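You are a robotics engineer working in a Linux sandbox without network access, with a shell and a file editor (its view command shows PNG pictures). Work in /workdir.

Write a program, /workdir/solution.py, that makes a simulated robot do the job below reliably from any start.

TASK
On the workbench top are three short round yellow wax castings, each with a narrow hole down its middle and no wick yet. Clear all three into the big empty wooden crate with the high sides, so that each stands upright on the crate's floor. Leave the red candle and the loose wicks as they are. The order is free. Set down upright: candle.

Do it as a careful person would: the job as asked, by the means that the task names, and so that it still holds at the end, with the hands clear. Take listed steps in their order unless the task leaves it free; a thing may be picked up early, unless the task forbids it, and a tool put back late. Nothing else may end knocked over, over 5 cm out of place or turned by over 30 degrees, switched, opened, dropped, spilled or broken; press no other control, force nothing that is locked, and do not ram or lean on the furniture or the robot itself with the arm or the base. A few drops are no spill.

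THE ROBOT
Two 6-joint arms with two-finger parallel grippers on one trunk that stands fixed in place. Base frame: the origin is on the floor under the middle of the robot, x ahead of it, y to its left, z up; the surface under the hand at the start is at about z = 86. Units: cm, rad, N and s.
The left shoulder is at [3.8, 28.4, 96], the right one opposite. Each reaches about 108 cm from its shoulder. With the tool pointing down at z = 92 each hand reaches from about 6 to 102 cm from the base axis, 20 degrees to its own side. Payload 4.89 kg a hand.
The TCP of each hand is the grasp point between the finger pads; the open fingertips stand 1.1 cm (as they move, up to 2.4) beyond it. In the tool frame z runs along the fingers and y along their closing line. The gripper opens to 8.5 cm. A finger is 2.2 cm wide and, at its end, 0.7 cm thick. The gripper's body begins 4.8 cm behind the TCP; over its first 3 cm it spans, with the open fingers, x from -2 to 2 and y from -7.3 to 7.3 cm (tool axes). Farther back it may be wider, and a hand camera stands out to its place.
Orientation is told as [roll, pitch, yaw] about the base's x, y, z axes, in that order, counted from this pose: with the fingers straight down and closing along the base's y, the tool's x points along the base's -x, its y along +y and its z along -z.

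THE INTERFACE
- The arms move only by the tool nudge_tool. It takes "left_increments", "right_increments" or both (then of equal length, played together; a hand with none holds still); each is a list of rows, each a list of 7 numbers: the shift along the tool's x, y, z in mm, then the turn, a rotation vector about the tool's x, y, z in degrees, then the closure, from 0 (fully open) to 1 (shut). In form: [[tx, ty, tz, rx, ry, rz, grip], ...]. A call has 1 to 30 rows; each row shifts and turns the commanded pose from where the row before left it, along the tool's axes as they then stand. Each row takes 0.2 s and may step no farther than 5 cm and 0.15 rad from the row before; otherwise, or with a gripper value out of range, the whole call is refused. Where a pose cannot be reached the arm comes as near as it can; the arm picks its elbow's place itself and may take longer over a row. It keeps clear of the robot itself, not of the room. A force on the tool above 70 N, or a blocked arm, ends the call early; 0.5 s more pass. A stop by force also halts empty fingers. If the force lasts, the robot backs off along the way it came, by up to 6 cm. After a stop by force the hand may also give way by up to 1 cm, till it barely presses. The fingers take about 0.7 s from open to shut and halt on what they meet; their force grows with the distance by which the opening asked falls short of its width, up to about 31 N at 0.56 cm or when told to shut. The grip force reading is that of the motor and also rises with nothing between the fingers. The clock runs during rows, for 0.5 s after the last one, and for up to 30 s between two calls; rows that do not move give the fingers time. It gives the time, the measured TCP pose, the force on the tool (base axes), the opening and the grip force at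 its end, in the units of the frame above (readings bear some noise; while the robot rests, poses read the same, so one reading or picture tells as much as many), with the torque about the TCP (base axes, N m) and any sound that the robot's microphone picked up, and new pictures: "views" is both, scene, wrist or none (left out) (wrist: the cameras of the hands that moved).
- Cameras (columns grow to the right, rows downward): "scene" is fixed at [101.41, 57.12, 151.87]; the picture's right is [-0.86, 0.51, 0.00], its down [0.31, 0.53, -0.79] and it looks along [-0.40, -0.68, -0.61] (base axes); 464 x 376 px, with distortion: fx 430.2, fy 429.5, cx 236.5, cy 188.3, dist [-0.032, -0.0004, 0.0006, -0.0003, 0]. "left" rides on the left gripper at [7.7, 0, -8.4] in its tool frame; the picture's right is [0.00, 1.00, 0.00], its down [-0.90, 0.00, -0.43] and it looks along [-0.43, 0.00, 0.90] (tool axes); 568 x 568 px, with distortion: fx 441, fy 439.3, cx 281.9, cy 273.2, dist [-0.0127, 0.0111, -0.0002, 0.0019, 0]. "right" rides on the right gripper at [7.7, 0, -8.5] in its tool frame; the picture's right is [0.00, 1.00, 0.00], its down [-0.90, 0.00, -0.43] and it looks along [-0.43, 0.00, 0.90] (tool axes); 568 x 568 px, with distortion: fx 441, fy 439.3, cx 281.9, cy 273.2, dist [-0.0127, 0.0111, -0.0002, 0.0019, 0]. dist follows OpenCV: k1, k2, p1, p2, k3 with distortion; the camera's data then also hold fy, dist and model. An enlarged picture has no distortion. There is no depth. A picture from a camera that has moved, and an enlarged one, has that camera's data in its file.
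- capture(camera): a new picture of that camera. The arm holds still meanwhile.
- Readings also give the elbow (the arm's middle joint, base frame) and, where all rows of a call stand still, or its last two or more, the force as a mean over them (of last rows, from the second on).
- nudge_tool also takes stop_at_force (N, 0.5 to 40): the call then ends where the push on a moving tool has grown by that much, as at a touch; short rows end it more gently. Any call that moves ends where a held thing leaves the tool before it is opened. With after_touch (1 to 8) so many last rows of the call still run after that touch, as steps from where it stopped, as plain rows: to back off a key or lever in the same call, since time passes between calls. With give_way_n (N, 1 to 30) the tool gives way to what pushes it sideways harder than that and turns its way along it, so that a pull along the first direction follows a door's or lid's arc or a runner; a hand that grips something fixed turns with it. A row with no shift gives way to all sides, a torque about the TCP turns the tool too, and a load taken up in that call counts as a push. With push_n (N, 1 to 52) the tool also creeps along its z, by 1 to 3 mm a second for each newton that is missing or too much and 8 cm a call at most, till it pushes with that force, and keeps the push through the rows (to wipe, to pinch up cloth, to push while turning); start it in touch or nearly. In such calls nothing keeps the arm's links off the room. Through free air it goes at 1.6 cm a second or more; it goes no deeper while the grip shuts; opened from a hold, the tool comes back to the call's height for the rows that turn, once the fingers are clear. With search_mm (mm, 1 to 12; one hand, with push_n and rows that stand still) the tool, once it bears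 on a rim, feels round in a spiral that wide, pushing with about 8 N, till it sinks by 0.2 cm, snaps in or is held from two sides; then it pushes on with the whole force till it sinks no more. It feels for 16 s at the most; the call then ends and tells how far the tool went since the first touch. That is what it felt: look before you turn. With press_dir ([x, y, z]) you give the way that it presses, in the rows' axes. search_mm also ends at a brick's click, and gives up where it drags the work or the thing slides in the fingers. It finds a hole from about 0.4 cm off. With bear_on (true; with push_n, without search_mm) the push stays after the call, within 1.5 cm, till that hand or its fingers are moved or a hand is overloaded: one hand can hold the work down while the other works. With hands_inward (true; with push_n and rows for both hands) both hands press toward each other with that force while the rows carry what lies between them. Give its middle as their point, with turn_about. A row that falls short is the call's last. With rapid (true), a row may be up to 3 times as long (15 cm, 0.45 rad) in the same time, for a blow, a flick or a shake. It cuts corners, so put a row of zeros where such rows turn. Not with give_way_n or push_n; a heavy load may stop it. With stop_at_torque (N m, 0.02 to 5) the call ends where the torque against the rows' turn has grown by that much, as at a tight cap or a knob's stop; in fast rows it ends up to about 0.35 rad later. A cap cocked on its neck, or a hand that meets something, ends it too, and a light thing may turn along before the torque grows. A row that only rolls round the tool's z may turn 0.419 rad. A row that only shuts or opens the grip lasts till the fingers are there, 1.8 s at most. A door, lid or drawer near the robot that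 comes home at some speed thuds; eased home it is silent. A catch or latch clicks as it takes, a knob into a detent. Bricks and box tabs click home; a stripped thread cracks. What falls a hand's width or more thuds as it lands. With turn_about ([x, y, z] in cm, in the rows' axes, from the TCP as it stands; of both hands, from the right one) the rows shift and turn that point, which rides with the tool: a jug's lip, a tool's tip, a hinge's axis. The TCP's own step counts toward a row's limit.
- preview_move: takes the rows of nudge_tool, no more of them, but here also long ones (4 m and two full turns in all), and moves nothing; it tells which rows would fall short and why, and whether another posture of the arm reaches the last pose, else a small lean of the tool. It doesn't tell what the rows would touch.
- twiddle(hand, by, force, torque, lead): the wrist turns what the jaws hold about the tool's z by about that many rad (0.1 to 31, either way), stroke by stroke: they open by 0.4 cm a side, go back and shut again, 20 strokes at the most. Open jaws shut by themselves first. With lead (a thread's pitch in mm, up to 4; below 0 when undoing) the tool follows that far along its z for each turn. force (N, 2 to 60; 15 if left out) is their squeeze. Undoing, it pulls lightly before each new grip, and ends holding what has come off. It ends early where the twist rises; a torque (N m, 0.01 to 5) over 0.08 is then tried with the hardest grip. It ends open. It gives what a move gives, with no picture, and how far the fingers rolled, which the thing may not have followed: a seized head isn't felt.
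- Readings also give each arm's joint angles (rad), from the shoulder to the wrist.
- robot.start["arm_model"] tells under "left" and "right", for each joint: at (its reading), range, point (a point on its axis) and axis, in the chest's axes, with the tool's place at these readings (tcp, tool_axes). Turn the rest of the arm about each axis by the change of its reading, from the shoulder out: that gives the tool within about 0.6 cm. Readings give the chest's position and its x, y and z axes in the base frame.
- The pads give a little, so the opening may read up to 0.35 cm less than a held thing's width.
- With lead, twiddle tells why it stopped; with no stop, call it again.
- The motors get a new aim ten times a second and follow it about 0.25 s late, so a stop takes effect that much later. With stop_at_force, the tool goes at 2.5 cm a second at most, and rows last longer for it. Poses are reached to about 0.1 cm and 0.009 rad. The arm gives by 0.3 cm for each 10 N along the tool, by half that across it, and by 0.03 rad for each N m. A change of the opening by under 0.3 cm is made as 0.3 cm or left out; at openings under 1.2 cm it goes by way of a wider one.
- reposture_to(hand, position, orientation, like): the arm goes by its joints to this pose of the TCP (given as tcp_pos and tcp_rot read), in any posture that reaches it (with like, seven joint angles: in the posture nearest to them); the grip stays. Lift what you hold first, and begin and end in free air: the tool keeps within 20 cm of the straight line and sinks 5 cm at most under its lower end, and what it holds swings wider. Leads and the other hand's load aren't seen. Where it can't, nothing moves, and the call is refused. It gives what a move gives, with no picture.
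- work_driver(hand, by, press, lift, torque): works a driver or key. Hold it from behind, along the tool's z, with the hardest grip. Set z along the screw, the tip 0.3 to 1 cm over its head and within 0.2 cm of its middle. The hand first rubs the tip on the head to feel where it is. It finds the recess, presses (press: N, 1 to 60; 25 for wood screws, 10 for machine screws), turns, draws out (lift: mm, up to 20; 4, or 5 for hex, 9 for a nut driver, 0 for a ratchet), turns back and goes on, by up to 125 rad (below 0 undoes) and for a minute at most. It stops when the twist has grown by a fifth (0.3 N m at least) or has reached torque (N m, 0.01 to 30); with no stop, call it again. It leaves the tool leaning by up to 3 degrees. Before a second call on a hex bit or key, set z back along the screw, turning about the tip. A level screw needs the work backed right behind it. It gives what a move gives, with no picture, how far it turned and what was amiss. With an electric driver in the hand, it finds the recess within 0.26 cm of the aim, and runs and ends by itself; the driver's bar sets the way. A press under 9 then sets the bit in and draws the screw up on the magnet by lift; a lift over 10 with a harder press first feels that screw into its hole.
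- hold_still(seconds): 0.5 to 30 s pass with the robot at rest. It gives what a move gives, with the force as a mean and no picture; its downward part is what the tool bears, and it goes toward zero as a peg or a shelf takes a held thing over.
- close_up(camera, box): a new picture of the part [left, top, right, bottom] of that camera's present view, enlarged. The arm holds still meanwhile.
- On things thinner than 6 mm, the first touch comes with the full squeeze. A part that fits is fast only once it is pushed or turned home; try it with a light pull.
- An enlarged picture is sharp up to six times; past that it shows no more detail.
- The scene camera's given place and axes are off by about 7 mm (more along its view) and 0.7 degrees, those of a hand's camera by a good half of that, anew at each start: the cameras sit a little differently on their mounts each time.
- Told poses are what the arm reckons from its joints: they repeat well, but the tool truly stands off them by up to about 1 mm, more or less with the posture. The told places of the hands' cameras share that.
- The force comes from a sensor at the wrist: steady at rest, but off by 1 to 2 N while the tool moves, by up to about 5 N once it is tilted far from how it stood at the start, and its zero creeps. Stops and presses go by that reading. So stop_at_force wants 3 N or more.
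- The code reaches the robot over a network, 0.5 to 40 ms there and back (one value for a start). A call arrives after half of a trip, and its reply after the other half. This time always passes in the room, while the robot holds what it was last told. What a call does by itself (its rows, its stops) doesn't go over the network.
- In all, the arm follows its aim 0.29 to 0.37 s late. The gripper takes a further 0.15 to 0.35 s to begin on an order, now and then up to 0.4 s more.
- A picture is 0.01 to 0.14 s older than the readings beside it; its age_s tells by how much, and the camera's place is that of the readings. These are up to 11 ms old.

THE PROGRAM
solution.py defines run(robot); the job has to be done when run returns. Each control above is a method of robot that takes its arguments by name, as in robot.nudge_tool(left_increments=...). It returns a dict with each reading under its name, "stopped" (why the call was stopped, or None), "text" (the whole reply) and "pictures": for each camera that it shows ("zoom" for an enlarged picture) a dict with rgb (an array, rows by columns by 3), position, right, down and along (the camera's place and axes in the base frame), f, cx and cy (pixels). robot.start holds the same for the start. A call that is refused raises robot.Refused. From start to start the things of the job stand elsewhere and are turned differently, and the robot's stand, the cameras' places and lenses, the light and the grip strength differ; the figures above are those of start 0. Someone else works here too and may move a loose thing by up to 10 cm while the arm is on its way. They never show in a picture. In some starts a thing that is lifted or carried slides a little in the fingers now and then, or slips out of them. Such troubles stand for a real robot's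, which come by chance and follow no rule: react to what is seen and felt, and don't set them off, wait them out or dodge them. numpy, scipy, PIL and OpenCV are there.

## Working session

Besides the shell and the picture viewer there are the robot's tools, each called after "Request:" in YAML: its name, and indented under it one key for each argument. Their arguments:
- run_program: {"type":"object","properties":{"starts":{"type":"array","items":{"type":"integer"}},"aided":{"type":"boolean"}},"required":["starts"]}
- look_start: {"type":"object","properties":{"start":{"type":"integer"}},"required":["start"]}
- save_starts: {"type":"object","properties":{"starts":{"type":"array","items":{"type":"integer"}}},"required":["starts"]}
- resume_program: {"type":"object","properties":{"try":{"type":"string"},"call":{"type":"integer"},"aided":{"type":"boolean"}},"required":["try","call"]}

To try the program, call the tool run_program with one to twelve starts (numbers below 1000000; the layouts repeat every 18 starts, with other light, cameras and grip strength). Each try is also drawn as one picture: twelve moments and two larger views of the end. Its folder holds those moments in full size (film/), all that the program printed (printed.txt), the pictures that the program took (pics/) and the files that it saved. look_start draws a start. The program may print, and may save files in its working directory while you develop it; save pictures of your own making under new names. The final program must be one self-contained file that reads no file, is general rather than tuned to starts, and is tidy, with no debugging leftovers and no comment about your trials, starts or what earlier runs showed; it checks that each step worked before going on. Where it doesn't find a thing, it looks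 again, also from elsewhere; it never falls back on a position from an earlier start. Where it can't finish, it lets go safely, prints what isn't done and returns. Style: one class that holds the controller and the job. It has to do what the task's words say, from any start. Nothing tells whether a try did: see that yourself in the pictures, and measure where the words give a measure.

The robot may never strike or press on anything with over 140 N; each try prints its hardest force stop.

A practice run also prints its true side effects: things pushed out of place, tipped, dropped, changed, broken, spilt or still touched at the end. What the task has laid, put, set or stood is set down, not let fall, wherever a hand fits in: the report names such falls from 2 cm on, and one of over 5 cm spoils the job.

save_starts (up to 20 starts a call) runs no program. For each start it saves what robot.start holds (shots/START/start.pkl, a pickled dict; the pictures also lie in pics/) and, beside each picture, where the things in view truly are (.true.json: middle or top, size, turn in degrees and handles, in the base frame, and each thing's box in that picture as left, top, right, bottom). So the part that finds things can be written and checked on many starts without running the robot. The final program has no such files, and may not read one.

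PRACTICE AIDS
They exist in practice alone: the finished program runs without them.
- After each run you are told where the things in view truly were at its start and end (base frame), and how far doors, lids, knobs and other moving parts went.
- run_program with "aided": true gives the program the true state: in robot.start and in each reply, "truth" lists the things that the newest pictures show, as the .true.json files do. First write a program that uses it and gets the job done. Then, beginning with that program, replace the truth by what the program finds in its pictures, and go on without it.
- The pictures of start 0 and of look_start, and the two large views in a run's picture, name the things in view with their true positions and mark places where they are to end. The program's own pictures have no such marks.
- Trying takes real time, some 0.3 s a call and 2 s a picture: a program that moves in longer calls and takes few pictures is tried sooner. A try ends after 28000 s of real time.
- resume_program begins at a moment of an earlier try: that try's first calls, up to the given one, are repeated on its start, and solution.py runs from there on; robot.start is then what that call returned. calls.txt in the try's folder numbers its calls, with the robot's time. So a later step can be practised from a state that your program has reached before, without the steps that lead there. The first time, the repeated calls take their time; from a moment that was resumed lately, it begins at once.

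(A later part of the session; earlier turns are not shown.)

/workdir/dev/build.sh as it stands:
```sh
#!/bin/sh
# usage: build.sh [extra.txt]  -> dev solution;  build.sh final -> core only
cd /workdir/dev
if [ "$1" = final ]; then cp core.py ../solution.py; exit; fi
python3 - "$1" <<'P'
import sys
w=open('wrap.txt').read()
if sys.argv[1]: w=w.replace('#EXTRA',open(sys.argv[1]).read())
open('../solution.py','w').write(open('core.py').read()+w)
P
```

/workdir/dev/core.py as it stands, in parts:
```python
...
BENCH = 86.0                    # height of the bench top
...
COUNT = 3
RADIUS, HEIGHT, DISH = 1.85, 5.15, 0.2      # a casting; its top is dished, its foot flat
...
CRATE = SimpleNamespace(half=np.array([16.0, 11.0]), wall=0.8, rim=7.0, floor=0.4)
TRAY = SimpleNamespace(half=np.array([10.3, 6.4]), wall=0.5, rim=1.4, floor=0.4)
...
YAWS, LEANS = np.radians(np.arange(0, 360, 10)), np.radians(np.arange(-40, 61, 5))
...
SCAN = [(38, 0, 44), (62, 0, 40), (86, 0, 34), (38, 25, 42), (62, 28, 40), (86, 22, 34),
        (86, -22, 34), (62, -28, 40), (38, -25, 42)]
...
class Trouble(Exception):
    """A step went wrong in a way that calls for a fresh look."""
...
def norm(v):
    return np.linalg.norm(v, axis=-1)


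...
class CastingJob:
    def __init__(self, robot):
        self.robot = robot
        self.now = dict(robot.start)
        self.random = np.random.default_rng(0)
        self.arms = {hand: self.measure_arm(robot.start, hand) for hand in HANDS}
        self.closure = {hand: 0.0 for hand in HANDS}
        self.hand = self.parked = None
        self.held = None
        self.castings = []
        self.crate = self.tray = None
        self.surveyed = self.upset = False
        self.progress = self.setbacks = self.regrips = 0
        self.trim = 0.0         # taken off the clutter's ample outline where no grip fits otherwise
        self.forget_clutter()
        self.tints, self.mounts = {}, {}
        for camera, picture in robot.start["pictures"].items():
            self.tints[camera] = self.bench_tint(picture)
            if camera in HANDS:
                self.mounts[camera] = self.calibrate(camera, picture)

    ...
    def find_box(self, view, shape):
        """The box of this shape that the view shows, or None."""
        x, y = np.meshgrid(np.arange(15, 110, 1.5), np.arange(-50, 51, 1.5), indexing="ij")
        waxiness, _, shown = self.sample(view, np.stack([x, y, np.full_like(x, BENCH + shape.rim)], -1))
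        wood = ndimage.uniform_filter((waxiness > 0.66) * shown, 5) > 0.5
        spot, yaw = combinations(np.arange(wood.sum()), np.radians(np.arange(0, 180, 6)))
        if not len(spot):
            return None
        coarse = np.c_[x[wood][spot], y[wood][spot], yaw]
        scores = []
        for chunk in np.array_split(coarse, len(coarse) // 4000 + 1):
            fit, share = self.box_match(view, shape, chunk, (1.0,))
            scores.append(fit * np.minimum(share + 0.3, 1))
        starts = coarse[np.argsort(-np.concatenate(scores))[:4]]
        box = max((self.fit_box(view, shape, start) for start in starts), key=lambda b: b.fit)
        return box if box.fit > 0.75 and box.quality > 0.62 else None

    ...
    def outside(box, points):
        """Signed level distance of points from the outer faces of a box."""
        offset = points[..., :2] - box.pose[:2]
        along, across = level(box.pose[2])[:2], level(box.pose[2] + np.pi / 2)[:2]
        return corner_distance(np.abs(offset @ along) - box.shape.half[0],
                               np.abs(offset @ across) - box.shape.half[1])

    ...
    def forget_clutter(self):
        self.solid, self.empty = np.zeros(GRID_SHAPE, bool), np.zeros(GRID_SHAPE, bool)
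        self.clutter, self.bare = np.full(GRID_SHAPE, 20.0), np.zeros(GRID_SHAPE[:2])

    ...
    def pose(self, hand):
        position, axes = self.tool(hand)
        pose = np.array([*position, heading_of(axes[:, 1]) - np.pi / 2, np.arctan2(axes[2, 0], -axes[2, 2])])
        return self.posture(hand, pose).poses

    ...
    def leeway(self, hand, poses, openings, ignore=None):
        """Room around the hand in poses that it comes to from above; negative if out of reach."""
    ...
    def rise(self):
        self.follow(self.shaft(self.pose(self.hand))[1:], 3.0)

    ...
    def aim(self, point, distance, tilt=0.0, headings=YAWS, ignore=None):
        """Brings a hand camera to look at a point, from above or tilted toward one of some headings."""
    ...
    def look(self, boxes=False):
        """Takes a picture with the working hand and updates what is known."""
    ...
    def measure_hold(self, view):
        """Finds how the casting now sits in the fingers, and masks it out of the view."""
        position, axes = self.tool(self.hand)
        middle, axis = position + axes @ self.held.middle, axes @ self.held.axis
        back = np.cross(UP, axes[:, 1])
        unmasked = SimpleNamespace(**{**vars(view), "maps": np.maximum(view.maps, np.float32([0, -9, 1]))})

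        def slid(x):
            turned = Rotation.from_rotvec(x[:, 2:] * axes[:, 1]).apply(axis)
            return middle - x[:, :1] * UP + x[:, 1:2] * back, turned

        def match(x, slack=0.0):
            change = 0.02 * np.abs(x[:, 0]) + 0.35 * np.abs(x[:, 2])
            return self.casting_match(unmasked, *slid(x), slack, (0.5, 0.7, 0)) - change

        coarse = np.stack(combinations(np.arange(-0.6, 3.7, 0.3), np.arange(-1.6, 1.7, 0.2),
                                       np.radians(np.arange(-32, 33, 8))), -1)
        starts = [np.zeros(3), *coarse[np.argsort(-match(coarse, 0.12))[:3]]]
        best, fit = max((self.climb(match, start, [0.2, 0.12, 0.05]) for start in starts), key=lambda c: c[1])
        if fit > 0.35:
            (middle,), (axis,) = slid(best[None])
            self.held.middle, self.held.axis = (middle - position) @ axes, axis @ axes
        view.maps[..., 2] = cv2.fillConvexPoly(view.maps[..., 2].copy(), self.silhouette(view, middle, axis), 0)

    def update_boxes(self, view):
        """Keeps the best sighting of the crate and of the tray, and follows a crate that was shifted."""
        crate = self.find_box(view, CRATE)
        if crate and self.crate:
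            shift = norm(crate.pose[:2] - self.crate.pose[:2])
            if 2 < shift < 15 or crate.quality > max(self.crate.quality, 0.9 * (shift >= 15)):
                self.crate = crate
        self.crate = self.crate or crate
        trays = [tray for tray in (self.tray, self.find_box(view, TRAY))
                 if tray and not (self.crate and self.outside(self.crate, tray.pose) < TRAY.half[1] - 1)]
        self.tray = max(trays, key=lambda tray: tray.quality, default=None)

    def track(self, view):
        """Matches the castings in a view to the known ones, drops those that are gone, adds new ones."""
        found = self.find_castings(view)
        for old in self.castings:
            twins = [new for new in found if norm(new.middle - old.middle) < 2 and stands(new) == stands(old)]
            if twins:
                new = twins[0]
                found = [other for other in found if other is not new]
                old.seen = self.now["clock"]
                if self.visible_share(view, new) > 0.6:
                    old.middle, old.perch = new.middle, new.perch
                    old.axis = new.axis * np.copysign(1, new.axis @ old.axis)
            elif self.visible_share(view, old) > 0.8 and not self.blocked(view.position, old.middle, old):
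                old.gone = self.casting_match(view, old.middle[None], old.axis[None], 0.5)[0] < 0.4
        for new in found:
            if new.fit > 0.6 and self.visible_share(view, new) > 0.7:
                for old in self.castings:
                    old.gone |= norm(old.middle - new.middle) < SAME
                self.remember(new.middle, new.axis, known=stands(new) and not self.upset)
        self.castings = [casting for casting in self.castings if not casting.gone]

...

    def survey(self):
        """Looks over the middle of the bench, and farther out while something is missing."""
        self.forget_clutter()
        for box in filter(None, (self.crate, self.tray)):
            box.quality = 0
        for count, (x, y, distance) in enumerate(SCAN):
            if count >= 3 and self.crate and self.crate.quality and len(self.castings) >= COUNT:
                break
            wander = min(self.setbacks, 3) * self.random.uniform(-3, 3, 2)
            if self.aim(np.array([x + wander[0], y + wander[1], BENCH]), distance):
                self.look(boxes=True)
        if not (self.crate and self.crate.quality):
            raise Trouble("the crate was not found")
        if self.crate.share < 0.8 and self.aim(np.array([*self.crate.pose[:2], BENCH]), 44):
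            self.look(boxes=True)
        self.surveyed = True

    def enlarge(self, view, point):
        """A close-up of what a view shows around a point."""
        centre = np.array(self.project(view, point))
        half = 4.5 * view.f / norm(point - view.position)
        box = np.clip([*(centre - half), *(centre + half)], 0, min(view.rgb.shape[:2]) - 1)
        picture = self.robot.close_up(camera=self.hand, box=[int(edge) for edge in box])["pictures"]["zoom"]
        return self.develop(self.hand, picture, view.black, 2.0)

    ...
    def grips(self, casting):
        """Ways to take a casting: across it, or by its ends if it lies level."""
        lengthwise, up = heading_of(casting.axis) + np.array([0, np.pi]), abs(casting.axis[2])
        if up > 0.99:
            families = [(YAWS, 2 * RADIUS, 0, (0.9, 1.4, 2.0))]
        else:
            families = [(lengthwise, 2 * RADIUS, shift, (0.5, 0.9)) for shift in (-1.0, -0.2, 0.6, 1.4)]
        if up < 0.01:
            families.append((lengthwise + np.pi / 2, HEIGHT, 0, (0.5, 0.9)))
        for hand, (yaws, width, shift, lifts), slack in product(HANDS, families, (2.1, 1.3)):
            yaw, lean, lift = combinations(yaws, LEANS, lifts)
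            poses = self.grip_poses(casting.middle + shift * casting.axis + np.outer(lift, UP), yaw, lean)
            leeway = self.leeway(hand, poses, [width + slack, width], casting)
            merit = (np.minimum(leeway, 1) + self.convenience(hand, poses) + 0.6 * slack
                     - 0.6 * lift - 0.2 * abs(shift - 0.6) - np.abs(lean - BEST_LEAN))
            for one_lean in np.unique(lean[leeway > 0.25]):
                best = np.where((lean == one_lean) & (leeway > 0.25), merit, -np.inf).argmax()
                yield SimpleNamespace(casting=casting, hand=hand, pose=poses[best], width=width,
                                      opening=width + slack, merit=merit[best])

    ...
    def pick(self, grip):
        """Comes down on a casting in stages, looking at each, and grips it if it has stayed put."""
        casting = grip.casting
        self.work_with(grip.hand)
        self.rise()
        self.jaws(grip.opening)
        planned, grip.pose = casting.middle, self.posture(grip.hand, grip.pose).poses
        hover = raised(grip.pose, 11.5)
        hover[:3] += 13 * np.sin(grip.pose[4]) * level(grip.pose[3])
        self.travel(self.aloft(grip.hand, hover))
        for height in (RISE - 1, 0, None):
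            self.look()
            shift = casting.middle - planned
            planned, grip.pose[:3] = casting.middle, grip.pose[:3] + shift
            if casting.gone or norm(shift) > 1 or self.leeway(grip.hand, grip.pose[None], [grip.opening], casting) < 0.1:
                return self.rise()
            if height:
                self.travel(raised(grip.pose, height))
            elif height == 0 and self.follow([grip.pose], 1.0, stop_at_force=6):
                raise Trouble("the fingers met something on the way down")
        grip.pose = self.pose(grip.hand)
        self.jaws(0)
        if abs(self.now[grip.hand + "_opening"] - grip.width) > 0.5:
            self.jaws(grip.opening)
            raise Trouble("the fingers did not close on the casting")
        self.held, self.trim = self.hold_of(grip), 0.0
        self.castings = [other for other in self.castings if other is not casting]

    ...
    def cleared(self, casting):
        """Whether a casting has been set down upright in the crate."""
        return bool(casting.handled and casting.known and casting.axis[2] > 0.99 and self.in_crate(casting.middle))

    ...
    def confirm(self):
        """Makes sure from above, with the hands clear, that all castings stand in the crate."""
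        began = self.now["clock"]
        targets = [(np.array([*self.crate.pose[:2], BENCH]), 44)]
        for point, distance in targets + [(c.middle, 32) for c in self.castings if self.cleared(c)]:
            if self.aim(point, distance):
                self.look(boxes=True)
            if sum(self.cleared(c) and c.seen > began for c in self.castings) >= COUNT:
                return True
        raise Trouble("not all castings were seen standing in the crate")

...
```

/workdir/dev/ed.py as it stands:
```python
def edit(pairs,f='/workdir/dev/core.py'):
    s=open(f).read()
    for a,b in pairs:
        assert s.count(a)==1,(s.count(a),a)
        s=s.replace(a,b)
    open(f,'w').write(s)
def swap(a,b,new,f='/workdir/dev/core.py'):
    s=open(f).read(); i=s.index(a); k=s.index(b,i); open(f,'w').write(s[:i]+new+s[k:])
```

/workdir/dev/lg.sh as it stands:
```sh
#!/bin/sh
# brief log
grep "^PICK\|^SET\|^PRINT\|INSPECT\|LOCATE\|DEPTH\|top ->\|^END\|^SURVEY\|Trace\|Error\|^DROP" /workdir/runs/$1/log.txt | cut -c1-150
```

```bash
cd /workdir/dev && python3 - <<'E'
from ed import *
edit([
("""        \"\"\"The box of this shape that the view shows, or None.\"\"\"""","""        \"\"\"The box of this shape that the view seems to show, if only in part, or None.\"\"\""""),
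("return box if box.fit > 0.75 and box.quality > 0.62 else None","return box if box.fit > 0.75 else None"),
("        self.crate = self.tray = None\n","        self.crate = self.tray = self.glimpse = None\n"),
])
swap("    def update_boxes(self, view):","    def track(self",'''    def update_boxes(self, view):
        """Keeps the best sighting of the crate and of the tray, and follows a crate that was shifted."""
        self.glimpse = self.find_box(view, CRATE)
        crate, tray = (box if box and box.quality > 0.62 else None
                       for box in (self.glimpse, self.find_box(view, TRAY)))
        if crate and self.crate:
            shift = norm(crate.pose[:2] - self.crate.pose[:2])
            if 2 < shift < 15 or crate.quality > max(self.crate.quality, 0.9 * (shift >= 15)):
                self.crate = crate
        self.crate = self.crate or crate
        trays = [box for box in (self.tray, tray)
                 if box and not (self.crate and self.outside(self.crate, box.pose) < TRAY.half[1] - 1)]
        self.tray = max(trays, key=lambda box: box.quality, default=None)

''')
swap("    def survey(self):","    def enlarge(self",'''    def look_down(self, place, distance):
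        if self.aim(np.array([*place[:2], BENCH]), distance):
            self.look(boxes=True)

    def crate_in_view(self, share=0.0):
        """Whether this survey has shown the crate, and this much of it."""
        return bool(self.crate and self.crate.quality and self.crate.share > share)

    def survey(self):
        """Looks over the middle of the bench, and farther out while something is missing."""
        self.forget_clutter()
        for box in filter(None, (self.crate, self.tray)):
            box.quality = 0
        for count, (x, y, distance) in enumerate(SCAN):
            if count >= 3 and self.crate_in_view() and len(self.castings) >= COUNT:
                break
            self.look_down([x, y] + min(self.setbacks, 3) * self.random.uniform(-3, 3, 2), distance)
            if self.glimpse and not self.crate_in_view(0.75):
                self.look_down(self.glimpse.pose, 44)
        if not self.crate_in_view():
            raise Trouble("the crate was not found")
        self.surveyed = True

''')
edit([("""        targets = [(np.array([*self.crate.pose[:2], BENCH]), 44)]
        for point, distance in targets + [(c.middle, 32) for c in self.castings if self.cleared(c)]:
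            if self.aim(point, distance):
                self.look(boxes=True)
""","""        nearer = [(casting.middle, 34) for casting in self.castings if self.cleared(casting)]
        for place, distance in [(self.crate.pose, 44), *nearer]:
            self.look_down(place, distance)
""")])
E
./build.sh; python3 -m pyflakes core.py 2>&1 | head; awk 'length>110' core.py | wc -l
```

```text
python3.13: No module named pyflakes
6
```

Request:
run_program:
  starts: [24,28,29,30,31,32,33]
  aided: true

```text
start 24: the program ran to its end; ended at 103 s after 65 calls; force stops 0; side effects: none; picture: runs/013_start24/film.png
truly, at the start (base frame, cm): unwicked candle middle [81.8, 13.0, 89.0], turned -90.0 degrees; wax crate top [31.7, 2.1, 86.3], turned -111.0 degrees; unwicked candle middle [81.4, 7.4, 89.0], turned -59.0 degrees; unwicked candle middle [80.0, -2.1, 89.0], turned -67.0 degrees; wicked tealight cup middle [51.9, -7.3, 87.3], turned -90.0 degrees; wicked tealight cup middle [58.1, -7.3, 87.3], turned -90.0 degrees; kitchen scale middle [58.0, -30.0, 86.9], turned -93.0 degrees; wicked tealight cup middle [51.5, -1.5, 87.3], turned -90.0 degrees; wicked tealight cup middle [57.7, -1.5, 87.3], turned -90.0 degrees; nail middle [52.7, 15.8, 90.2], turned -90.0 degrees; nail middle [58.3, 15.8, 90.2], turned -90.0 degrees; kitchen scale tare button middle [49.1, -35.0, 87.9], slid to -0.0 (shut 0.0, open 0.2); nail middle [52.7, 10.2, 90.2], turned -90.0 degrees; nail middle [58.3, 10.2, 90.2], turned -90.0 degrees; silicone candle mould middle [55.5, 13.0, 89.4], turned -90.0 degrees; long gas lighter middle [79.5, -15.0, 87.0], turned -90.0 degrees
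truly, at the end (base frame, cm): unwicked candle middle [33.5, 12.2, 89.0], turned -50.0 degrees; wax crate top [31.7, 2.1, 86.3], turned -111.0 degrees; unwicked candle middle [30.8, 4.7, 89.0], turned -88.0 degrees; unwicked candle middle [29.0, -5.5, 89.0], turned -117.0 degrees; wax crate middle [31.7, 2.1, 89.5], turned -111.0 degrees; kitchen scale middle [58.0, -30.0, 86.9], turned -93.0 degrees; kitchen scale tare button middle [49.1, -35.0, 87.9], slid to -0.0 (shut 0.0, open 0.2); candle dish middle [83.0, -32.0, 86.8], turned -90.0 degrees; nail middle [52.7, 10.2, 90.2], turned -90.0 degrees; wicked tealight cup middle [51.5, -1.5, 87.3], turned -90.0 degrees; wicked tealight cup middle [51.9, -7.3, 87.3], turned -90.0 degrees; nail middle [52.7, 15.8, 90.2], turned -90.0 degrees; second mould cavity middle [52.7, 10.2, 87.1], slid to -0.0 (shut 0.0, open 0.0); silicone candle mould middle [55.5, 13.0, 89.4], turned -90.0 degrees; wicked tealight cup middle [57.7, -1.5, 87.3], turned -90.0 degrees; wicked tealight cup middle [58.1, -7.3, 87.3], turned -90.0 degrees
truly, parts that move: kitchen scale tare button slides from 0 (shut) to 2 (open) mm: -0 at the start, -0 to -0 on the way, -0 at the end; first mould cavity slides from 0 (shut) to 0 (open) mm: -0 at the start, -0 to -0 on the way, -0 at the end; third mould cavity slides from 0 (shut) to 0 (open) mm: -0 at the start, -0 to -0 on the way, -0 at the end; second mould cavity slides from 0 (shut) to 0 (open) mm: -0 at the start, -0 to -0 on the way, -0 at the end; fourth mould cavity slides from 0 (shut) to 0 (open) mm: -0 at the start, -0 to -0 on the way, -0 at the end; lighter trigger slides from 0 (shut) to 5 (open) mm: -0 at the start, -0 to -0 on the way, -0 at the end
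All three castings stand upright in the crate.

start 28: the program ran to its end; ended at 102 s after 67 calls; force stops 0; side effects: none; picture: runs/013_start28/film.png
truly, at the start (base frame, cm): unwicked candle middle [90.7, 8.6, 89.0], turned -92.0 degrees; wax crate top [41.9, -17.9, 86.3], turned -91.0 degrees; unwicked candle middle [91.4, 2.4, 89.0], turned -59.0 degrees; unwicked candle middle [92.7, -4.8, 89.0], turned -157.0 degrees; nail middle [62.7, 10.8, 90.2], turned -90.0 degrees; nail middle [62.7, 5.2, 90.2], turned -90.0 degrees; nail middle [68.3, 10.8, 90.2], turned -90.0 degrees; silicone candle mould middle [65.5, 8.0, 89.4], turned -90.0 degrees; first mould cavity middle [62.7, 10.8, 87.1], slid to -0.0 (shut 0.0, open 0.0); nail middle [68.3, 5.2, 90.2], turned -90.0 degrees; kitchen scale tare button middle [59.1, -40.1, 87.9], slid to -0.0 (shut 0.0, open 0.2); second mould cavity middle [62.7, 5.2, 87.1], slid to -0.0 (shut 0.0, open 0.0); third mould cavity middle [68.3, 10.8, 87.1], slid to -0.0 (shut 0.0, open 0.0); kitchen scale middle [68.0, -35.0, 86.9], turned -93.0 degrees; wax crate middle [41.9, -17.9, 89.5], turned -91.0 degrees; wicked tealight cup middle [61.9, -12.3, 87.3], turned -90.0 degrees
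truly, at the end (base frame, cm): unwicked candle middle [40.4, -11.7, 89.0], turned -95.0 degrees; wax crate top [41.9, -17.9, 86.3], turned -91.0 degrees; unwicked candle middle [40.1, -22.0, 89.0], turned -95.0 degrees; unwicked candle middle [44.1, -28.1, 89.0], turned 176.0 degrees; wax crate middle [41.9, -17.9, 89.5], turned -91.0 degrees; kitchen scale tare button middle [59.1, -40.1, 87.9], slid to -0.0 (shut 0.0, open 0.2); kitchen scale middle [68.0, -35.0, 86.9], turned -93.0 degrees; wicked tealight cup middle [61.9, -12.3, 87.3], turned -90.0 degrees; wicked tealight cup middle [61.5, -6.5, 87.3], turned -90.0 degrees; candle dish middle [93.0, -37.0, 86.8], turned -90.0 degrees; wicked tealight cup middle [68.1, -12.3, 87.3], turned -90.0 degrees; wicked tealight cup middle [67.7, -6.5, 87.3], turned -90.0 degrees; long gas lighter middle [89.5, -20.0, 87.0], turned -90.0 degrees; lighter trigger middle [87.8, -20.0, 88.4], slid to -0.0 (shut 0.0, open 0.5); silicone candle mould middle [65.5, 8.0, 89.4], turned -90.0 degrees; candle snuffer middle [94.7, -26.5, 87.7], turned -90.0 degrees
truly, parts that move: first mould cavity slides from 0 (shut) to 0 (open) mm: -0 at the start, -0 to -0 on the way, -0 at the end; kitchen scale tare button slides from 0 (shut) to 2 (open) mm: -0 at the start, -0 to -0 on the way, -0 at the end; second mould cavity slides from 0 (shut) to 0 (open) mm: -0 at the start, -0 to -0 on the way, -0 at the end; third mould cavity slides from 0 (shut) to 0 (open) mm: -0 at the start, -0 to -0 on the way, -0 at the end; lighter trigger slides from 0 (shut) to 5 (open) mm: -0 at the start, -0 to -0 on the way, -0 at the end; fourth mould cavity slides from 0 (shut) to 0 (open) mm: -0 at the start, -0 to -0 on the way, -0 at the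 end
All three castings stand upright in the crate.

start 29: the program ran to its end; ended at 99 s after 64 calls; force stops 0; side effects: none; picture: runs/013_start29/film.png
truly, at the start (base frame, cm): unwicked candle middle [86.8, 3.0, 89.0], turned -90.0 degrees; wax crate top [39.8, -5.6, 86.3], turned 91.0 degrees; unwicked candle middle [86.4, -2.6, 89.0], turned -59.0 degrees; unwicked candle middle [87.4, -10.2, 89.0], turned 161.0 degrees; wicked tealight cup middle [56.9, -17.3, 87.3], turned -90.0 degrees; wicked tealight cup middle [56.5, -11.5, 87.3], turned -90.0 degrees; wicked tealight cup middle [63.1, -17.3, 87.3], turned -90.0 degrees; wicked tealight cup middle [62.7, -11.5, 87.3], turned -90.0 degrees; nail middle [57.7, 5.8, 90.2], turned -90.0 degrees; nail middle [57.7, 0.2, 90.2], turned -90.0 degrees; wax crate middle [39.8, -5.6, 89.5], turned 91.0 degrees; nail middle [63.3, 0.2, 90.2], turned -90.0 degrees; nail middle [63.3, 5.8, 90.2], turned -90.0 degrees; first mould cavity middle [57.7, 5.8, 87.1], slid to -0.0 (shut 0.0, open 0.0); second mould cavity middle [57.7, 0.2, 87.1], slid to -0.0 (shut 0.0, open 0.0); silicone candle mould middle [60.5, 3.0, 89.4], turned -90.0 degrees
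truly, at the end (base frame, cm): unwicked candle middle [37.9, -13.5, 89.0], turned -110.0 degrees; unwicked candle middle [37.4, 2.6, 89.0], turned -89.0 degrees; unwicked candle middle [41.6, -5.4, 89.0], turned 131.0 degrees; wax crate middle [39.8, -5.6, 89.5], turned 91.0 degrees; kitchen scale middle [63.0, -40.0, 86.9], turned -93.0 degrees; kitchen scale tare button middle [54.1, -45.1, 87.9], slid to -0.0 (shut 0.0, open 0.2); nail middle [57.7, 0.2, 90.2], turned -90.0 degrees; nail middle [57.7, 5.8, 90.2], turned -90.0 degrees; silicone candle mould middle [60.5, 3.0, 89.4], turned -90.0 degrees; second mould cavity middle [57.7, 0.2, 87.1], slid to -0.0 (shut 0.0, open 0.0); nail middle [63.3, 0.2, 90.2], turned -90.0 degrees; candle dish middle [88.0, -42.0, 86.8], turned -90.0 degrees; first mould cavity middle [57.7, 5.8, 87.1], slid to -0.0 (shut 0.0, open 0.0); nail middle [63.3, 5.8, 90.2], turned -90.0 degrees; wicked tealight cup middle [56.5, -11.5, 87.3], turned -90.0 degrees; lighter trigger middle [82.8, -25.0, 88.4], slid to -0.0 (shut 0.0, open 0.5)
truly, parts that move: first mould cavity slides from 0 (shut) to 0 (open) mm: -0 at the start, -0 to -0 on the way, -0 at the end; second mould cavity slides from 0 (shut) to 0 (open) mm: -0 at the start, -0 to -0 on the way, -0 at the end; kitchen scale tare button slides from 0 (shut) to 2 (open) mm: -0 at the start, -0 to -0 on the way, -0 at the end; lighter trigger slides from 0 (shut) to 5 (open) mm: -0 at the start, -0 to -0 on the way, -0 at the end; fourth mould cavity slides from 0 (shut) to 0 (open) mm: -0 at the start, -0 to -0 on the way, -0 at the end; third mould cavity slides from 0 (shut) to 0 (open) mm: -0 at the start, -0 to -0 on the way, -0 at the end; thermometer on-off key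 slides from 0 (shut) to 1 (open) mm: -0 at the start, -0 to -0 on the way, -0 at the end
All three castings stand upright in the crate.

start 30: the program ran to its end; ended at 119 s after 81 calls; force stops 0; side effects: none; picture: runs/013_start30/film.png
truly, at the start (base frame, cm): unwicked candle middle [91.8, 13.0, 89.0], turned -90.0 degrees; wax crate top [41.8, 0.6, 86.3], turned 87.0 degrees; unwicked candle middle [91.4, 7.4, 89.0], turned -59.0 degrees; unwicked candle middle [92.8, -2.0, 89.0], turned -81.0 degrees; nail middle [62.7, 15.8, 90.2], turned -90.0 degrees; nail middle [62.7, 10.2, 90.2], turned -90.0 degrees; nail middle [68.3, 15.8, 90.2], turned -90.0 degrees; first mould cavity middle [62.7, 15.8, 87.1], slid to -0.0 (shut 0.0, open 0.0); silicone candle mould middle [65.5, 13.0, 89.4], turned -90.0 degrees; wicked tealight cup middle [61.9, -7.3, 87.3], turned -90.0 degrees; nail middle [68.3, 10.2, 90.2], turned -90.0 degrees; kitchen scale tare button middle [59.1, -35.1, 87.9], slid to -0.0 (shut 0.0, open 0.2); wicked tealight cup middle [68.1, -7.3, 87.3], turned -90.0 degrees; kitchen scale middle [68.0, -30.0, 86.9], turned -93.0 degrees; wicked tealight cup middle [61.5, -1.5, 87.3], turned -90.0 degrees; wax crate middle [41.8, 0.6, 89.5], turned 87.0 degrees
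truly, at the end (base frame, cm): unwicked candle middle [39.4, -7.2, 89.0], turned -130.0 degrees; wax crate top [41.8, 0.6, 86.3], turned 87.0 degrees; unwicked candle middle [43.8, 0.3, 89.0], turned -59.0 degrees; unwicked candle middle [39.9, 8.4, 89.0], turned -133.0 degrees; wax crate middle [41.8, 0.6, 89.5], turned 87.0 degrees; kitchen scale tare button middle [59.1, -35.1, 87.9], slid to -0.0 (shut 0.0, open 0.2); kitchen scale middle [68.0, -30.0, 86.9], turned -93.0 degrees; nail middle [62.7, 10.2, 90.2], turned -90.0 degrees; nail middle [62.7, 15.8, 90.2], turned -90.0 degrees; wicked tealight cup middle [61.5, -1.5, 87.3], turned -90.0 degrees; second mould cavity middle [62.7, 10.2, 87.1], slid to -0.0 (shut 0.0, open 0.0); silicone candle mould middle [65.5, 13.0, 89.4], turned -90.0 degrees; nail middle [68.3, 10.2, 90.2], turned -90.0 degrees; wicked tealight cup middle [61.9, -7.3, 87.3], turned -90.0 degrees; nail middle [68.3, 15.8, 90.2], turned -90.0 degrees; candle dish middle [93.0, -32.0, 86.8], turned -90.0 degrees
truly, parts that move: first mould cavity slides from 0 (shut) to 0 (open) mm: -0 at the start, -0 to -0 on the way, -0 at the end; kitchen scale tare button slides from 0 (shut) to 2 (open) mm: -0 at the start, -0 to -0 on the way, -0 at the end; second mould cavity slides from 0 (shut) to 0 (open) mm: -0 at the start, -0 to -0 on the way, -0 at the end; fourth mould cavity slides from 0 (shut) to 0 (open) mm: -0 at the start, -0 to -0 on the way, -0 at the end; lighter trigger slides from 0 (shut) to 5 (open) mm: -0 at the start, -0 to -0 on the way, -0 at the end; third mould cavity slides from 0 (shut) to 0 (open) mm: -0 at the start, -0 to -0 on the way, -0 at the end
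Looking again: a casting is missing.
All three castings stand upright in the crate.

start 31: the program ran to its end; ended at 109 s after 72 calls; force stops 0; side effects: none; picture: runs/013_start31/film.png
truly, at the start (base frame, cm): unwicked candle middle [91.8, 18.0, 89.0], turned -90.0 degrees; wax crate top [44.0, 5.0, 86.3], turned -90.0 degrees; unwicked candle middle [91.4, 12.4, 89.0], turned -59.0 degrees; unwicked candle middle [90.6, 3.8, 89.0], turned -33.0 degrees; nail middle [62.7, 20.8, 90.2], turned -90.0 degrees; nail middle [62.7, 15.2, 90.2], turned -90.0 degrees; nail middle [68.3, 20.8, 90.2], turned -90.0 degrees; silicone candle mould middle [65.5, 18.0, 89.4], turned -90.0 degrees; nail middle [68.3, 15.2, 90.2], turned -90.0 degrees; wax crate middle [44.0, 5.0, 89.5], turned -90.0 degrees; kitchen scale tare button middle [59.1, -30.0, 87.9], slid to -0.0 (shut 0.0, open 0.2); wicked tealight cup middle [61.9, -2.3, 87.3], turned -90.0 degrees; wicked tealight cup middle [61.5, 3.5, 87.3], turned -90.0 degrees; kitchen scale middle [68.0, -25.0, 86.9], turned -93.0 degrees; wicked tealight cup middle [68.1, -2.3, 87.3], turned -90.0 degrees; wicked tealight cup middle [67.7, 3.5, 87.3], turned -90.0 degrees
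truly, at the end (base frame, cm): unwicked candle middle [41.6, -3.5, 89.0], turned -132.0 degrees; wax crate top [44.0, 5.0, 86.3], turned -90.0 degrees; unwicked candle middle [45.8, 2.7, 89.0], turned -78.0 degrees; unwicked candle middle [41.6, 10.4, 89.0], turned -68.0 degrees; wax crate middle [44.0, 5.0, 89.5], turned -90.0 degrees; kitchen scale tare button middle [59.1, -30.0, 87.9], slid to -0.0 (shut 0.0, open 0.2); nail middle [62.7, 15.2, 90.2], turned -90.0 degrees; kitchen scale middle [68.0, -25.0, 86.9], turned -93.0 degrees; nail middle [62.7, 20.8, 90.2], turned -90.0 degrees; wicked tealight cup middle [61.5, 3.5, 87.3], turned -90.0 degrees; second mould cavity middle [62.7, 15.2, 87.1], slid to -0.0 (shut 0.0, open 0.0); silicone candle mould middle [65.5, 18.0, 89.4], turned -90.0 degrees; nail middle [68.3, 15.2, 90.2], turned -90.0 degrees; first mould cavity middle [62.7, 20.8, 87.1], slid to -0.0 (shut 0.0, open 0.0); wicked tealight cup middle [61.9, -2.3, 87.3], turned -90.0 degrees; nail middle [68.3, 20.8, 90.2], turned -90.0 degrees
truly, parts that move: kitchen scale tare button slides from 0 (shut) to 2 (open) mm: -0 at the start, -0 to -0 on the way, -0 at the end; second mould cavity slides from 0 (shut) to 0 (open) mm: -0 at the start, -0 to -0 on the way, -0 at the end; fourth mould cavity slides from 0 (shut) to 0 (open) mm: -0 at the start, -0 to -0 on the way, -0 at the end; first mould cavity slides from 0 (shut) to 0 (open) mm: -0 at the start, -0 to -0 on the way, -0 at the end; lighter trigger slides from 0 (shut) to 5 (open) mm: -0 at the start, -0 to -0 on the way, -0 at the end; third mould cavity slides from 0 (shut) to 0 (open) mm: -0 at the start, -0 to -0 on the way, -0 at the end; thermometer on-off key slides from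 0 (shut) to 1 (open) mm: -0 at the start, -0 to -0 on the way, -0 at the end
All three castings stand upright in the crate.

start 32: the program ran to its end; ended at 205 s after 129 calls; force stops 0; side effects: none; picture: runs/013_start32/film.png
truly, at the start (base frame, cm): unwicked candle middle [86.8, 3.0, 89.0], turned -90.0 degrees; wax crate top [36.2, -4.8, 86.3], turned 79.0 degrees; unwicked candle middle [86.4, -2.6, 89.0], turned -59.0 degrees; unwicked candle middle [86.0, -8.2, 89.0], turned -28.0 degrees; nail middle [57.7, 5.8, 90.2], turned -90.0 degrees; nail middle [63.3, 5.8, 90.2], turned -90.0 degrees; first mould cavity middle [57.7, 5.8, 87.1], slid to -0.0 (shut 0.0, open 0.0); silicone candle mould middle [60.5, 3.0, 89.4], turned -90.0 degrees; nail middle [57.7, 0.2, 90.2], turned -90.0 degrees; nail middle [63.3, 0.2, 90.2], turned -90.0 degrees; wicked tealight cup middle [56.9, -17.3, 87.3], turned -90.0 degrees; kitchen scale tare button middle [54.1, -45.0, 87.9], slid to -0.0 (shut 0.0, open 0.2); enamel saucepan middle [65.6, 49.5, 90.4], turned 52.0 degrees; wicked tealight cup middle [63.1, -17.3, 87.3], turned -90.0 degrees; wicked tealight cup middle [56.5, -11.5, 87.3], turned -90.0 degrees; kitchen scale middle [63.0, -40.0, 86.9], turned -93.0 degrees
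truly, at the end (base frame, cm): unwicked candle middle [40.1, 3.0, 89.0], turned -86.0 degrees; wax crate top [36.2, -4.8, 86.3], turned 79.0 degrees; unwicked candle middle [32.8, -12.7, 89.0], turned -108.0 degrees; unwicked candle middle [34.8, -2.7, 89.0], turned -79.0 degrees; enamel saucepan middle [65.6, 49.5, 90.4], turned 52.0 degrees; wax crate middle [36.2, -4.8, 89.5], turned 79.0 degrees; nail middle [57.7, 0.2, 90.2], turned -90.0 degrees; wicked tealight cup middle [56.5, -11.5, 87.3], turned -90.0 degrees; nail middle [57.7, 5.8, 90.2], turned -90.0 degrees; wicked tealight cup middle [56.9, -17.3, 87.3], turned -90.0 degrees; second mould cavity middle [57.7, 0.2, 87.1], slid to -0.0 (shut 0.0, open 0.0); nail middle [63.3, 0.2, 90.2], turned -90.0 degrees; silicone candle mould middle [60.5, 3.0, 89.4], turned -90.0 degrees; first mould cavity middle [57.7, 5.8, 87.1], slid to -0.0 (shut 0.0, open 0.0); nail middle [63.3, 5.8, 90.2], turned -90.0 degrees; wicked tealight cup middle [62.7, -11.5, 87.3], turned -90.0 degrees
truly, parts that move: first mould cavity slides from 0 (shut) to 0 (open) mm: -0 at the start, -0 to -0 on the way, -0 at the end; kitchen scale tare button slides from 0 (shut) to 2 (open) mm: -0 at the start, -0 to -0 on the way, -0 at the end; lighter trigger slides from 0 (shut) to 5 (open) mm: -0 at the start, -0 to -0 on the way, -0 at the end; second mould cavity slides from 0 (shut) to 0 (open) mm: -0 at the start, -0 to -0 on the way, -0 at the end; fourth mould cavity slides from 0 (shut) to 0 (open) mm: -0 at the start, -0 to -0 on the way, -0 at the end; third mould cavity slides from 0 (shut) to 0 (open) mm: -0 at the start, -0 to -0 on the way, -0 at the end; thermometer on-off key slides from 0 (shut) to 1 (open)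 mm: -0 at the start, -0 to -0 on the way, -0 at the end
Looking again: the casting slipped out of the fingers.
All three castings stand upright in the crate.

start 33: the program ran to its end; ended at 109 s after 71 calls; force stops 0; side effects: none; picture: runs/013_start33/film.png
truly, at the start (base frame, cm): unwicked candle middle [91.8, 13.0, 89.0], turned -90.0 degrees; wax crate top [43.9, 16.5, 86.3], turned -97.0 degrees; unwicked candle middle [91.4, 7.4, 89.0], turned -59.0 degrees; unwicked candle middle [91.0, 1.8, 89.0], turned -28.0 degrees; nail middle [62.7, 15.8, 90.2], turned -90.0 degrees; nail middle [68.3, 15.8, 90.2], turned -90.0 degrees; silicone candle mould middle [65.5, 13.0, 89.4], turned -90.0 degrees; first mould cavity middle [62.7, 15.8, 87.1], slid to -0.0 (shut 0.0, open 0.0); third mould cavity middle [68.3, 15.8, 87.1], slid to -0.0 (shut 0.0, open 0.0); nail middle [62.7, 10.2, 90.2], turned -90.0 degrees; nail middle [68.3, 10.2, 90.2], turned -90.0 degrees; battery cap middle [82.1, 38.2, 87.0], turned 167.0 degrees; probe thermometer middle [77.5, 42.8, 86.6], turned 167.0 degrees; enamel saucepan middle [70.6, 59.5, 90.4], turned 52.0 degrees; wax crate middle [43.9, 16.5, 89.5], turned -97.0 degrees; red candle middle [90.0, 25.0, 89.2], turned -90.0 degrees
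truly, at the end (base frame, cm): unwicked candle middle [40.8, 8.8, 89.0], turned -131.0 degrees; wax crate top [43.9, 16.5, 86.3], turned -97.0 degrees; unwicked candle middle [42.8, 24.7, 89.0], turned -98.0 degrees; unwicked candle middle [45.8, 16.5, 89.0], turned -48.0 degrees; wax crate middle [43.9, 16.5, 89.5], turned -97.0 degrees; kitchen scale tare button middle [59.1, -35.0, 87.9], slid to -0.0 (shut 0.0, open 0.2); kitchen scale middle [68.0, -30.0, 86.9], turned -93.0 degrees; nail middle [62.7, 15.8, 90.2], turned -90.0 degrees; nail middle [62.7, 10.2, 90.2], turned -90.0 degrees; first mould cavity middle [62.7, 15.8, 87.1], slid to -0.0 (shut 0.0, open 0.0); silicone candle mould middle [65.5, 13.0, 89.4], turned -90.0 degrees; nail middle [68.3, 15.8, 90.2], turned -90.0 degrees; second mould cavity middle [62.7, 10.2, 87.1], slid to -0.0 (shut 0.0, open 0.0); nail middle [68.3, 10.2, 90.2], turned -90.0 degrees; third mould cavity middle [68.3, 15.8, 87.1], slid to -0.0 (shut 0.0, open 0.0); candle dish middle [93.0, -32.0, 86.8], turned -90.0 degrees
truly, parts that move: first mould cavity slides from 0 (shut) to 0 (open) mm: -0 at the start, -0 to -0 on the way, -0 at the end; third mould cavity slides from 0 (shut) to 0 (open) mm: -0 at the start, -0 to -0 on the way, -0 at the end; kitchen scale tare button slides from 0 (shut) to 2 (open) mm: -0 at the start, -0 to -0 on the way, -0 at the end; second mould cavity slides from 0 (shut) to 0 (open) mm: -0 at the start, -0 to -0 on the way, -0 at the end; fourth mould cavity slides from 0 (shut) to 0 (open) mm: -0 at the start, -0 to -0 on the way, -0 at the end; lighter trigger slides from 0 (shut) to 5 (open) mm: -0 at the start, -0 to -0 on the way, -0 at the end; dial turns from 0 (shut) to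 355 (open) degrees: 0 at the start, 0 to 0 on the way, 0 at the end
All three castings stand upright in the crate.
```

```bash
cd /workdir/dev && for s in 30 32; do echo == $s; ./lg.sh 013_start$s; done; grep -A1 "LOOK\|^PICK\|^PRINT" ../runs/013_start30/log.txt | grep -v "  go\|^--\|jaws" | sed 's/\[0.0, 0.0, 1.0\], //g' | cut -c1-200 | head -42
```

```text
== 30
SURVEY
PICK left [91.7, 13.1, 90.2, 120.0, 30.0] 5.8 merit 1.26 leeway [0.91]
SET [39.4, -7.1, 90.3, 80.0, 30.0] leeway [2.33]
PICK left [91.4, 7.5, 90.2, 130.0, 30.0] 5.8 merit 1.29 leeway [1.19]
PICK left [92.8, -1.8, 90.7, 130.0, 30.0] 5.8 merit 0.9 leeway [0.89]
SET [40.1, 9.0, 90.6, 80.0, 35.0] leeway [1.82]
PRINT Looking again: a casting is missing.
SURVEY
PICK left [91.4, 12.6, 90.2, 120.0, 30.0] 5.8 merit 1.49 leeway [1.1]
SET [43.6, 0.6, 90.2, 120.0, 35.0] leeway [2.89]
PRINT All three castings stand upright in the crate.
END clock 118.9 cpu 14
== 32
SURVEY
PICK left [87.1, 3.1, 90.3, 120.0, 20.0] 5.8 merit 1.19 leeway [0.94]
PRINT Looking again: the casting slipped out of the fingers.
SURVEY
INSPECT [87.1, 3.2, 89.0] [0.0, 0.0, 1.0]
  LOCATE 3 ([86.9, 3.1, 89.0], [0.0, 0.0, 1.0], 0.0) [([86.8, 3.1, 89.0], 0)]
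  DEPTH 0.19 facing 0.8
  DEPTH 0.19 facing 0.8
  DEPTH 0.16 facing 0.8
  top -> [0.0, 0.0, 1.0]
PICK left [86.3, -2.6, 90.2, 110.0, 30.0] 5.8 merit 1.22 leeway [0.95]
SET [33.0, -12.3, 90.5, 60.0, 35.0] leeway [2.82]
PICK left [86.1, -8.1, 90.2, 120.0, 30.0] 5.8 merit 1.27 leeway [1.21]
INSPECT [86.5, -5.2, 89.0] [0.0, 0.0, 1.0]
  LOCATE 3 ([86.5, -5.2, 89.0], [0.0, 0.0, 1.0], 0.0) [([86.4, -5.2, 89.0], 0)]
  DEPTH 0.19 facing 0.8
  DEPTH 0.29 facing 0.8
  DEPTH 0.18 facing 0.8
  top -> [0.0, 0.0, 1.0]
PICK right [86.4, -5.0, 90.2, 130.0, 30.0] 5.8 merit 1.32 leeway [1.35]
SET [34.9, -2.3, 90.3, 80.0, 35.0] leeway [2.06]
PICK right [86.8, 3.0, 90.2, 240.0, 30.0] 5.8 merit 1.01 leeway [0.93]
SET [86.8, 2.9, 93.3, -120.0, 30.0] leeway [3.76]
PICK right [86.8, 2.8, 90.2, 230.0, 30.0] 5.8 merit 1.58 leeway [1.05]
SET [39.9, 2.6, 90.4, 240.0, 35.0] leeway [2.39]
PRINT All three castings stand upright in the crate.
END clock 204.6 cpu 20
 LOOK 0 []  [([41.7, 0.7], 88, [1.14, 0.84])]
   truth [([91.8, 13.0, 89.0], 0), ([91.4, 7.4, 89.0], 0), ([92.8, -2.0, 89.0], 0)]
 LOOK 1 []  [([41.7, 0.7], 88, [1.14, 0.84])]
   truth [([91.8, 13.0, 89.0], 0), ([91.4, 7.4, 89.0], 0), ([92.8, -2.0, 89.0], 0)]
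 LOOK 2 [([92.9, -1.9, 89.0], 'K', '*'), ([91.4, 7.3, 89.0], 'K', '*'), ([91.8, 13.0, 89.0], 'K', '*')]  [([41.7, 0.7], 88, [1.14, 0.84]), ([89.2, 6.1], 89, [1.21, 0.88])]
   truth [([91.8, 13.0, 89.0], 0), ([91.4, 7.4, 89.0], 0), ([92.8, -2.0, 89.0], 0)]
PICK left [91.7, 13.1, 90.2, 120.0, 30.0] 5.8 merit 1.26 leeway [0.91]
 LOOK 3 [([92.9, -1.9, 89.0], 'K', '*'), ([91.5, 7.4, 89.0], 'K', '*'), ([91.9, 12.9, 89.0], 'K', '*')]  
   truth [([91.8, 13.0, 89.0], 0), ([91.4, 7.4, 89.0], 0), ([92.8, -2.0, 89.0], 0)]
 LOOK 4 [([92.8, -2.0, 89.0], 'K', '*'), ([91.6, 7.4, 89.0], 'K', '*'), ([91.9, 13.0, 89.0], 'K', '*')]  
   truth [([91.8, 13.0, 89.0], 0), ([91.4, 7.4, 89.0], 0), ([92.8, -2.0, 89.0], 0)]
 LOOK 5 [([92.8, -2.0, 89.0], 'K', ''), ([91.5, 7.4, 89.0], 'K', '*'), ([91.9, 12.9, 89.0], 'K', '*')]  
   truth [([91.8, 13.0, 89.0], 0), ([91.4, 7.4, 89.0], 0), ([92.8, -2.0, 89.0], 0)]
 LOOK 6 [([92.9, -2.0, 89.0], 'K', '*'), ([91.6, 7.4, 89.0], 'K', '*')] ('held', [-0.5, -0.0, 1.2], [0.5, -0.0, -0.86]) 
   truth [([91.8, 13.0, 99.5], 0), ([91.4, 7.4, 89.0], 0), ([92.8, -2.0, 89.0], 0)]
 LOOK 7 [([92.9, -2.0, 89.0], 'K', ''), ([91.6, 7.4, 89.0], 'K', '')] ('held', [-0.5, -0.0, 1.2], [0.51, -0.0, -0.86]) 
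   truth [([39.5, -7.2, 99.5], 0), ([91.4, 7.4, 89.0], 0), ([92.8, -2.0, 89.0], 0)]
 LOOK 8 [([92.9, -2.0, 89.0], 'K', ''), ([91.6, 7.4, 89.0], 'K', '')] ('held', [-0.4, -0.0, 1.2], [0.5, -0.0, -0.86]) 
   truth [([39.4, -7.2, 89.0], 0), ([91.4, 7.4, 89.0], 0), ([92.8, -2.0, 89.0], 0)]
 LOOK 9 [([92.9, -2.0, 89.0], 'K', ''), ([91.6, 7.4, 89.0], 'K', ''), ([39.4, -7.3, 89.0], 'P', '*')]  
   truth [([39.4, -7.2, 89.0], 0), ([91.4, 7.4, 89.0], 0), ([92.8, -2.0, 89.0], 0)]
PICK left [91.4, 7.5, 90.2, 130.0, 30.0] 5.8 merit 1.29 leeway [1.19]
 LOOK 10 [([92.9, -1.9, 89.0], 'K', '*'), ([91.5, 7.4, 89.0], 'K', '*'), ([39.4, -7.3, 89.0], 'P', '')]  
   truth [([39.4, -7.2, 89.0], 0), ([91.4, 7.4, 89.0], 0), ([92.8, -2.0, 89.0], 0)]
 LOOK 11 [([92.9, -2.0, 89.0], 'K', '*'), ([39.4, -7.3, 89.0], 'P', '')]  
   truth [([39.4, -7.2, 89.0], 0), ([91.5, 12.5, 89.0], 0), ([92.8, -2.0, 89.0], 0)]
PICK left [92.8, -1.8, 90.7, 130.0, 30.0] 5.8 merit 0.9 leeway [0.89]
 LOOK 12 [([93.0, -2.0, 89.0], 'K', '*'), ([39.4, -7.3, 89.0], 'P', '')]  
   truth [([39.4, -7.2, 89.0], 0), ([91.5, 12.5, 89.0], 0), ([92.8, -2.0, 89.0], 0)]
 LOOK 13 [([92.9, -1.9, 89.0], 'K', '*'), ([39.4, -7.3, 89.0], 'P', '')]  
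   truth [([39.4, -7.2, 89.0], 0), ([91.5, 12.5, 89.0], 0), ([92.8, -2.0, 89.0], 0)]
 LOOK 14 [([93.0, -2.1, 89.0], 'K', '*'), ([39.4, -7.3, 89.0], 'P', '')]  
   truth [([39.4, -7.2, 89.0], 0), ([91.5, 12.5, 89.0], 0), ([92.8, -2.0, 89.0], 0)]
 LOOK 15 [([39.4, -7.3, 89.0], 'P', '')] ('held', [-0.8, 0.0, 1.7], [0.55, -0.0, -0.84]) 
   truth [([39.4, -7.2, 89.0], 0), ([91.5, 12.5, 89.0], 0), ([92.9, -1.9, 99.5], 0)]
 LOOK 16 [([39.4, -7.3, 89.0], 'P', '*')] ('held', [-0.7, -0.0, 1.4], [0.55, -0.0, -0.84]) 
   truth [([39.4, -7.2, 89.0], 0), ([91.5, 12.5, 89.0], 0), ([40.0, 8.7, 99.7], 5)]
 LOOK 17 [([39.4, -7.3, 89.0], 'P', '')] ('held', [-0.4, 0.0, 1.3], [0.55, -0.0, -0.84]) 
   truth [([39.4, -7.2, 89.0], 0), ([91.5, 12.5, 89.0], 0), ([40.0, 8.6, 89.1], 5)]
 LOOK 18 [([39.4, -7.3, 89.0], 'P', '*'), ([39.8, 8.3, 89.0], 'P', '*')]  
   truth [([39.4, -7.2, 89.0], 0), ([91.5, 12.5, 89.0], 0), ([39.9, 8.4, 89.0], 0)]
PRINT Looking again: a casting is missing.
```

```bash
cd /workdir/dev && cp core.py core_013.py && python3 - <<'E'
from ed import *
edit([
("""            if casting.gone or norm(shift) > 1 or self.leeway(grip.hand, grip.pose[None], [grip.opening], casting) < 0.1:
                return self.rise()
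            if height:
""","""            leeway = self.leeway(grip.hand, grip.pose[None], [grip.opening], casting)
            if casting.gone or norm(shift) > 1 or leeway < 0.1:
                self.rise()
                if casting.gone and len(self.castings) < COUNT:
                    self.look_down(planned, 34)
                return
            if height:
"""),
("families = [(YAWS, 2 * RADIUS, 0, (0.9, 1.4, 2.0))]","families = [(YAWS, 2 * RADIUS, 0, (0.1, 0.7, 1.3, 2.0))]"),
("np.arange(-0.6, 3.7, 0.3)","np.arange(-0.6, 4.6, 0.3)"),
])
E
./build.sh
```

```text
(no output)
```

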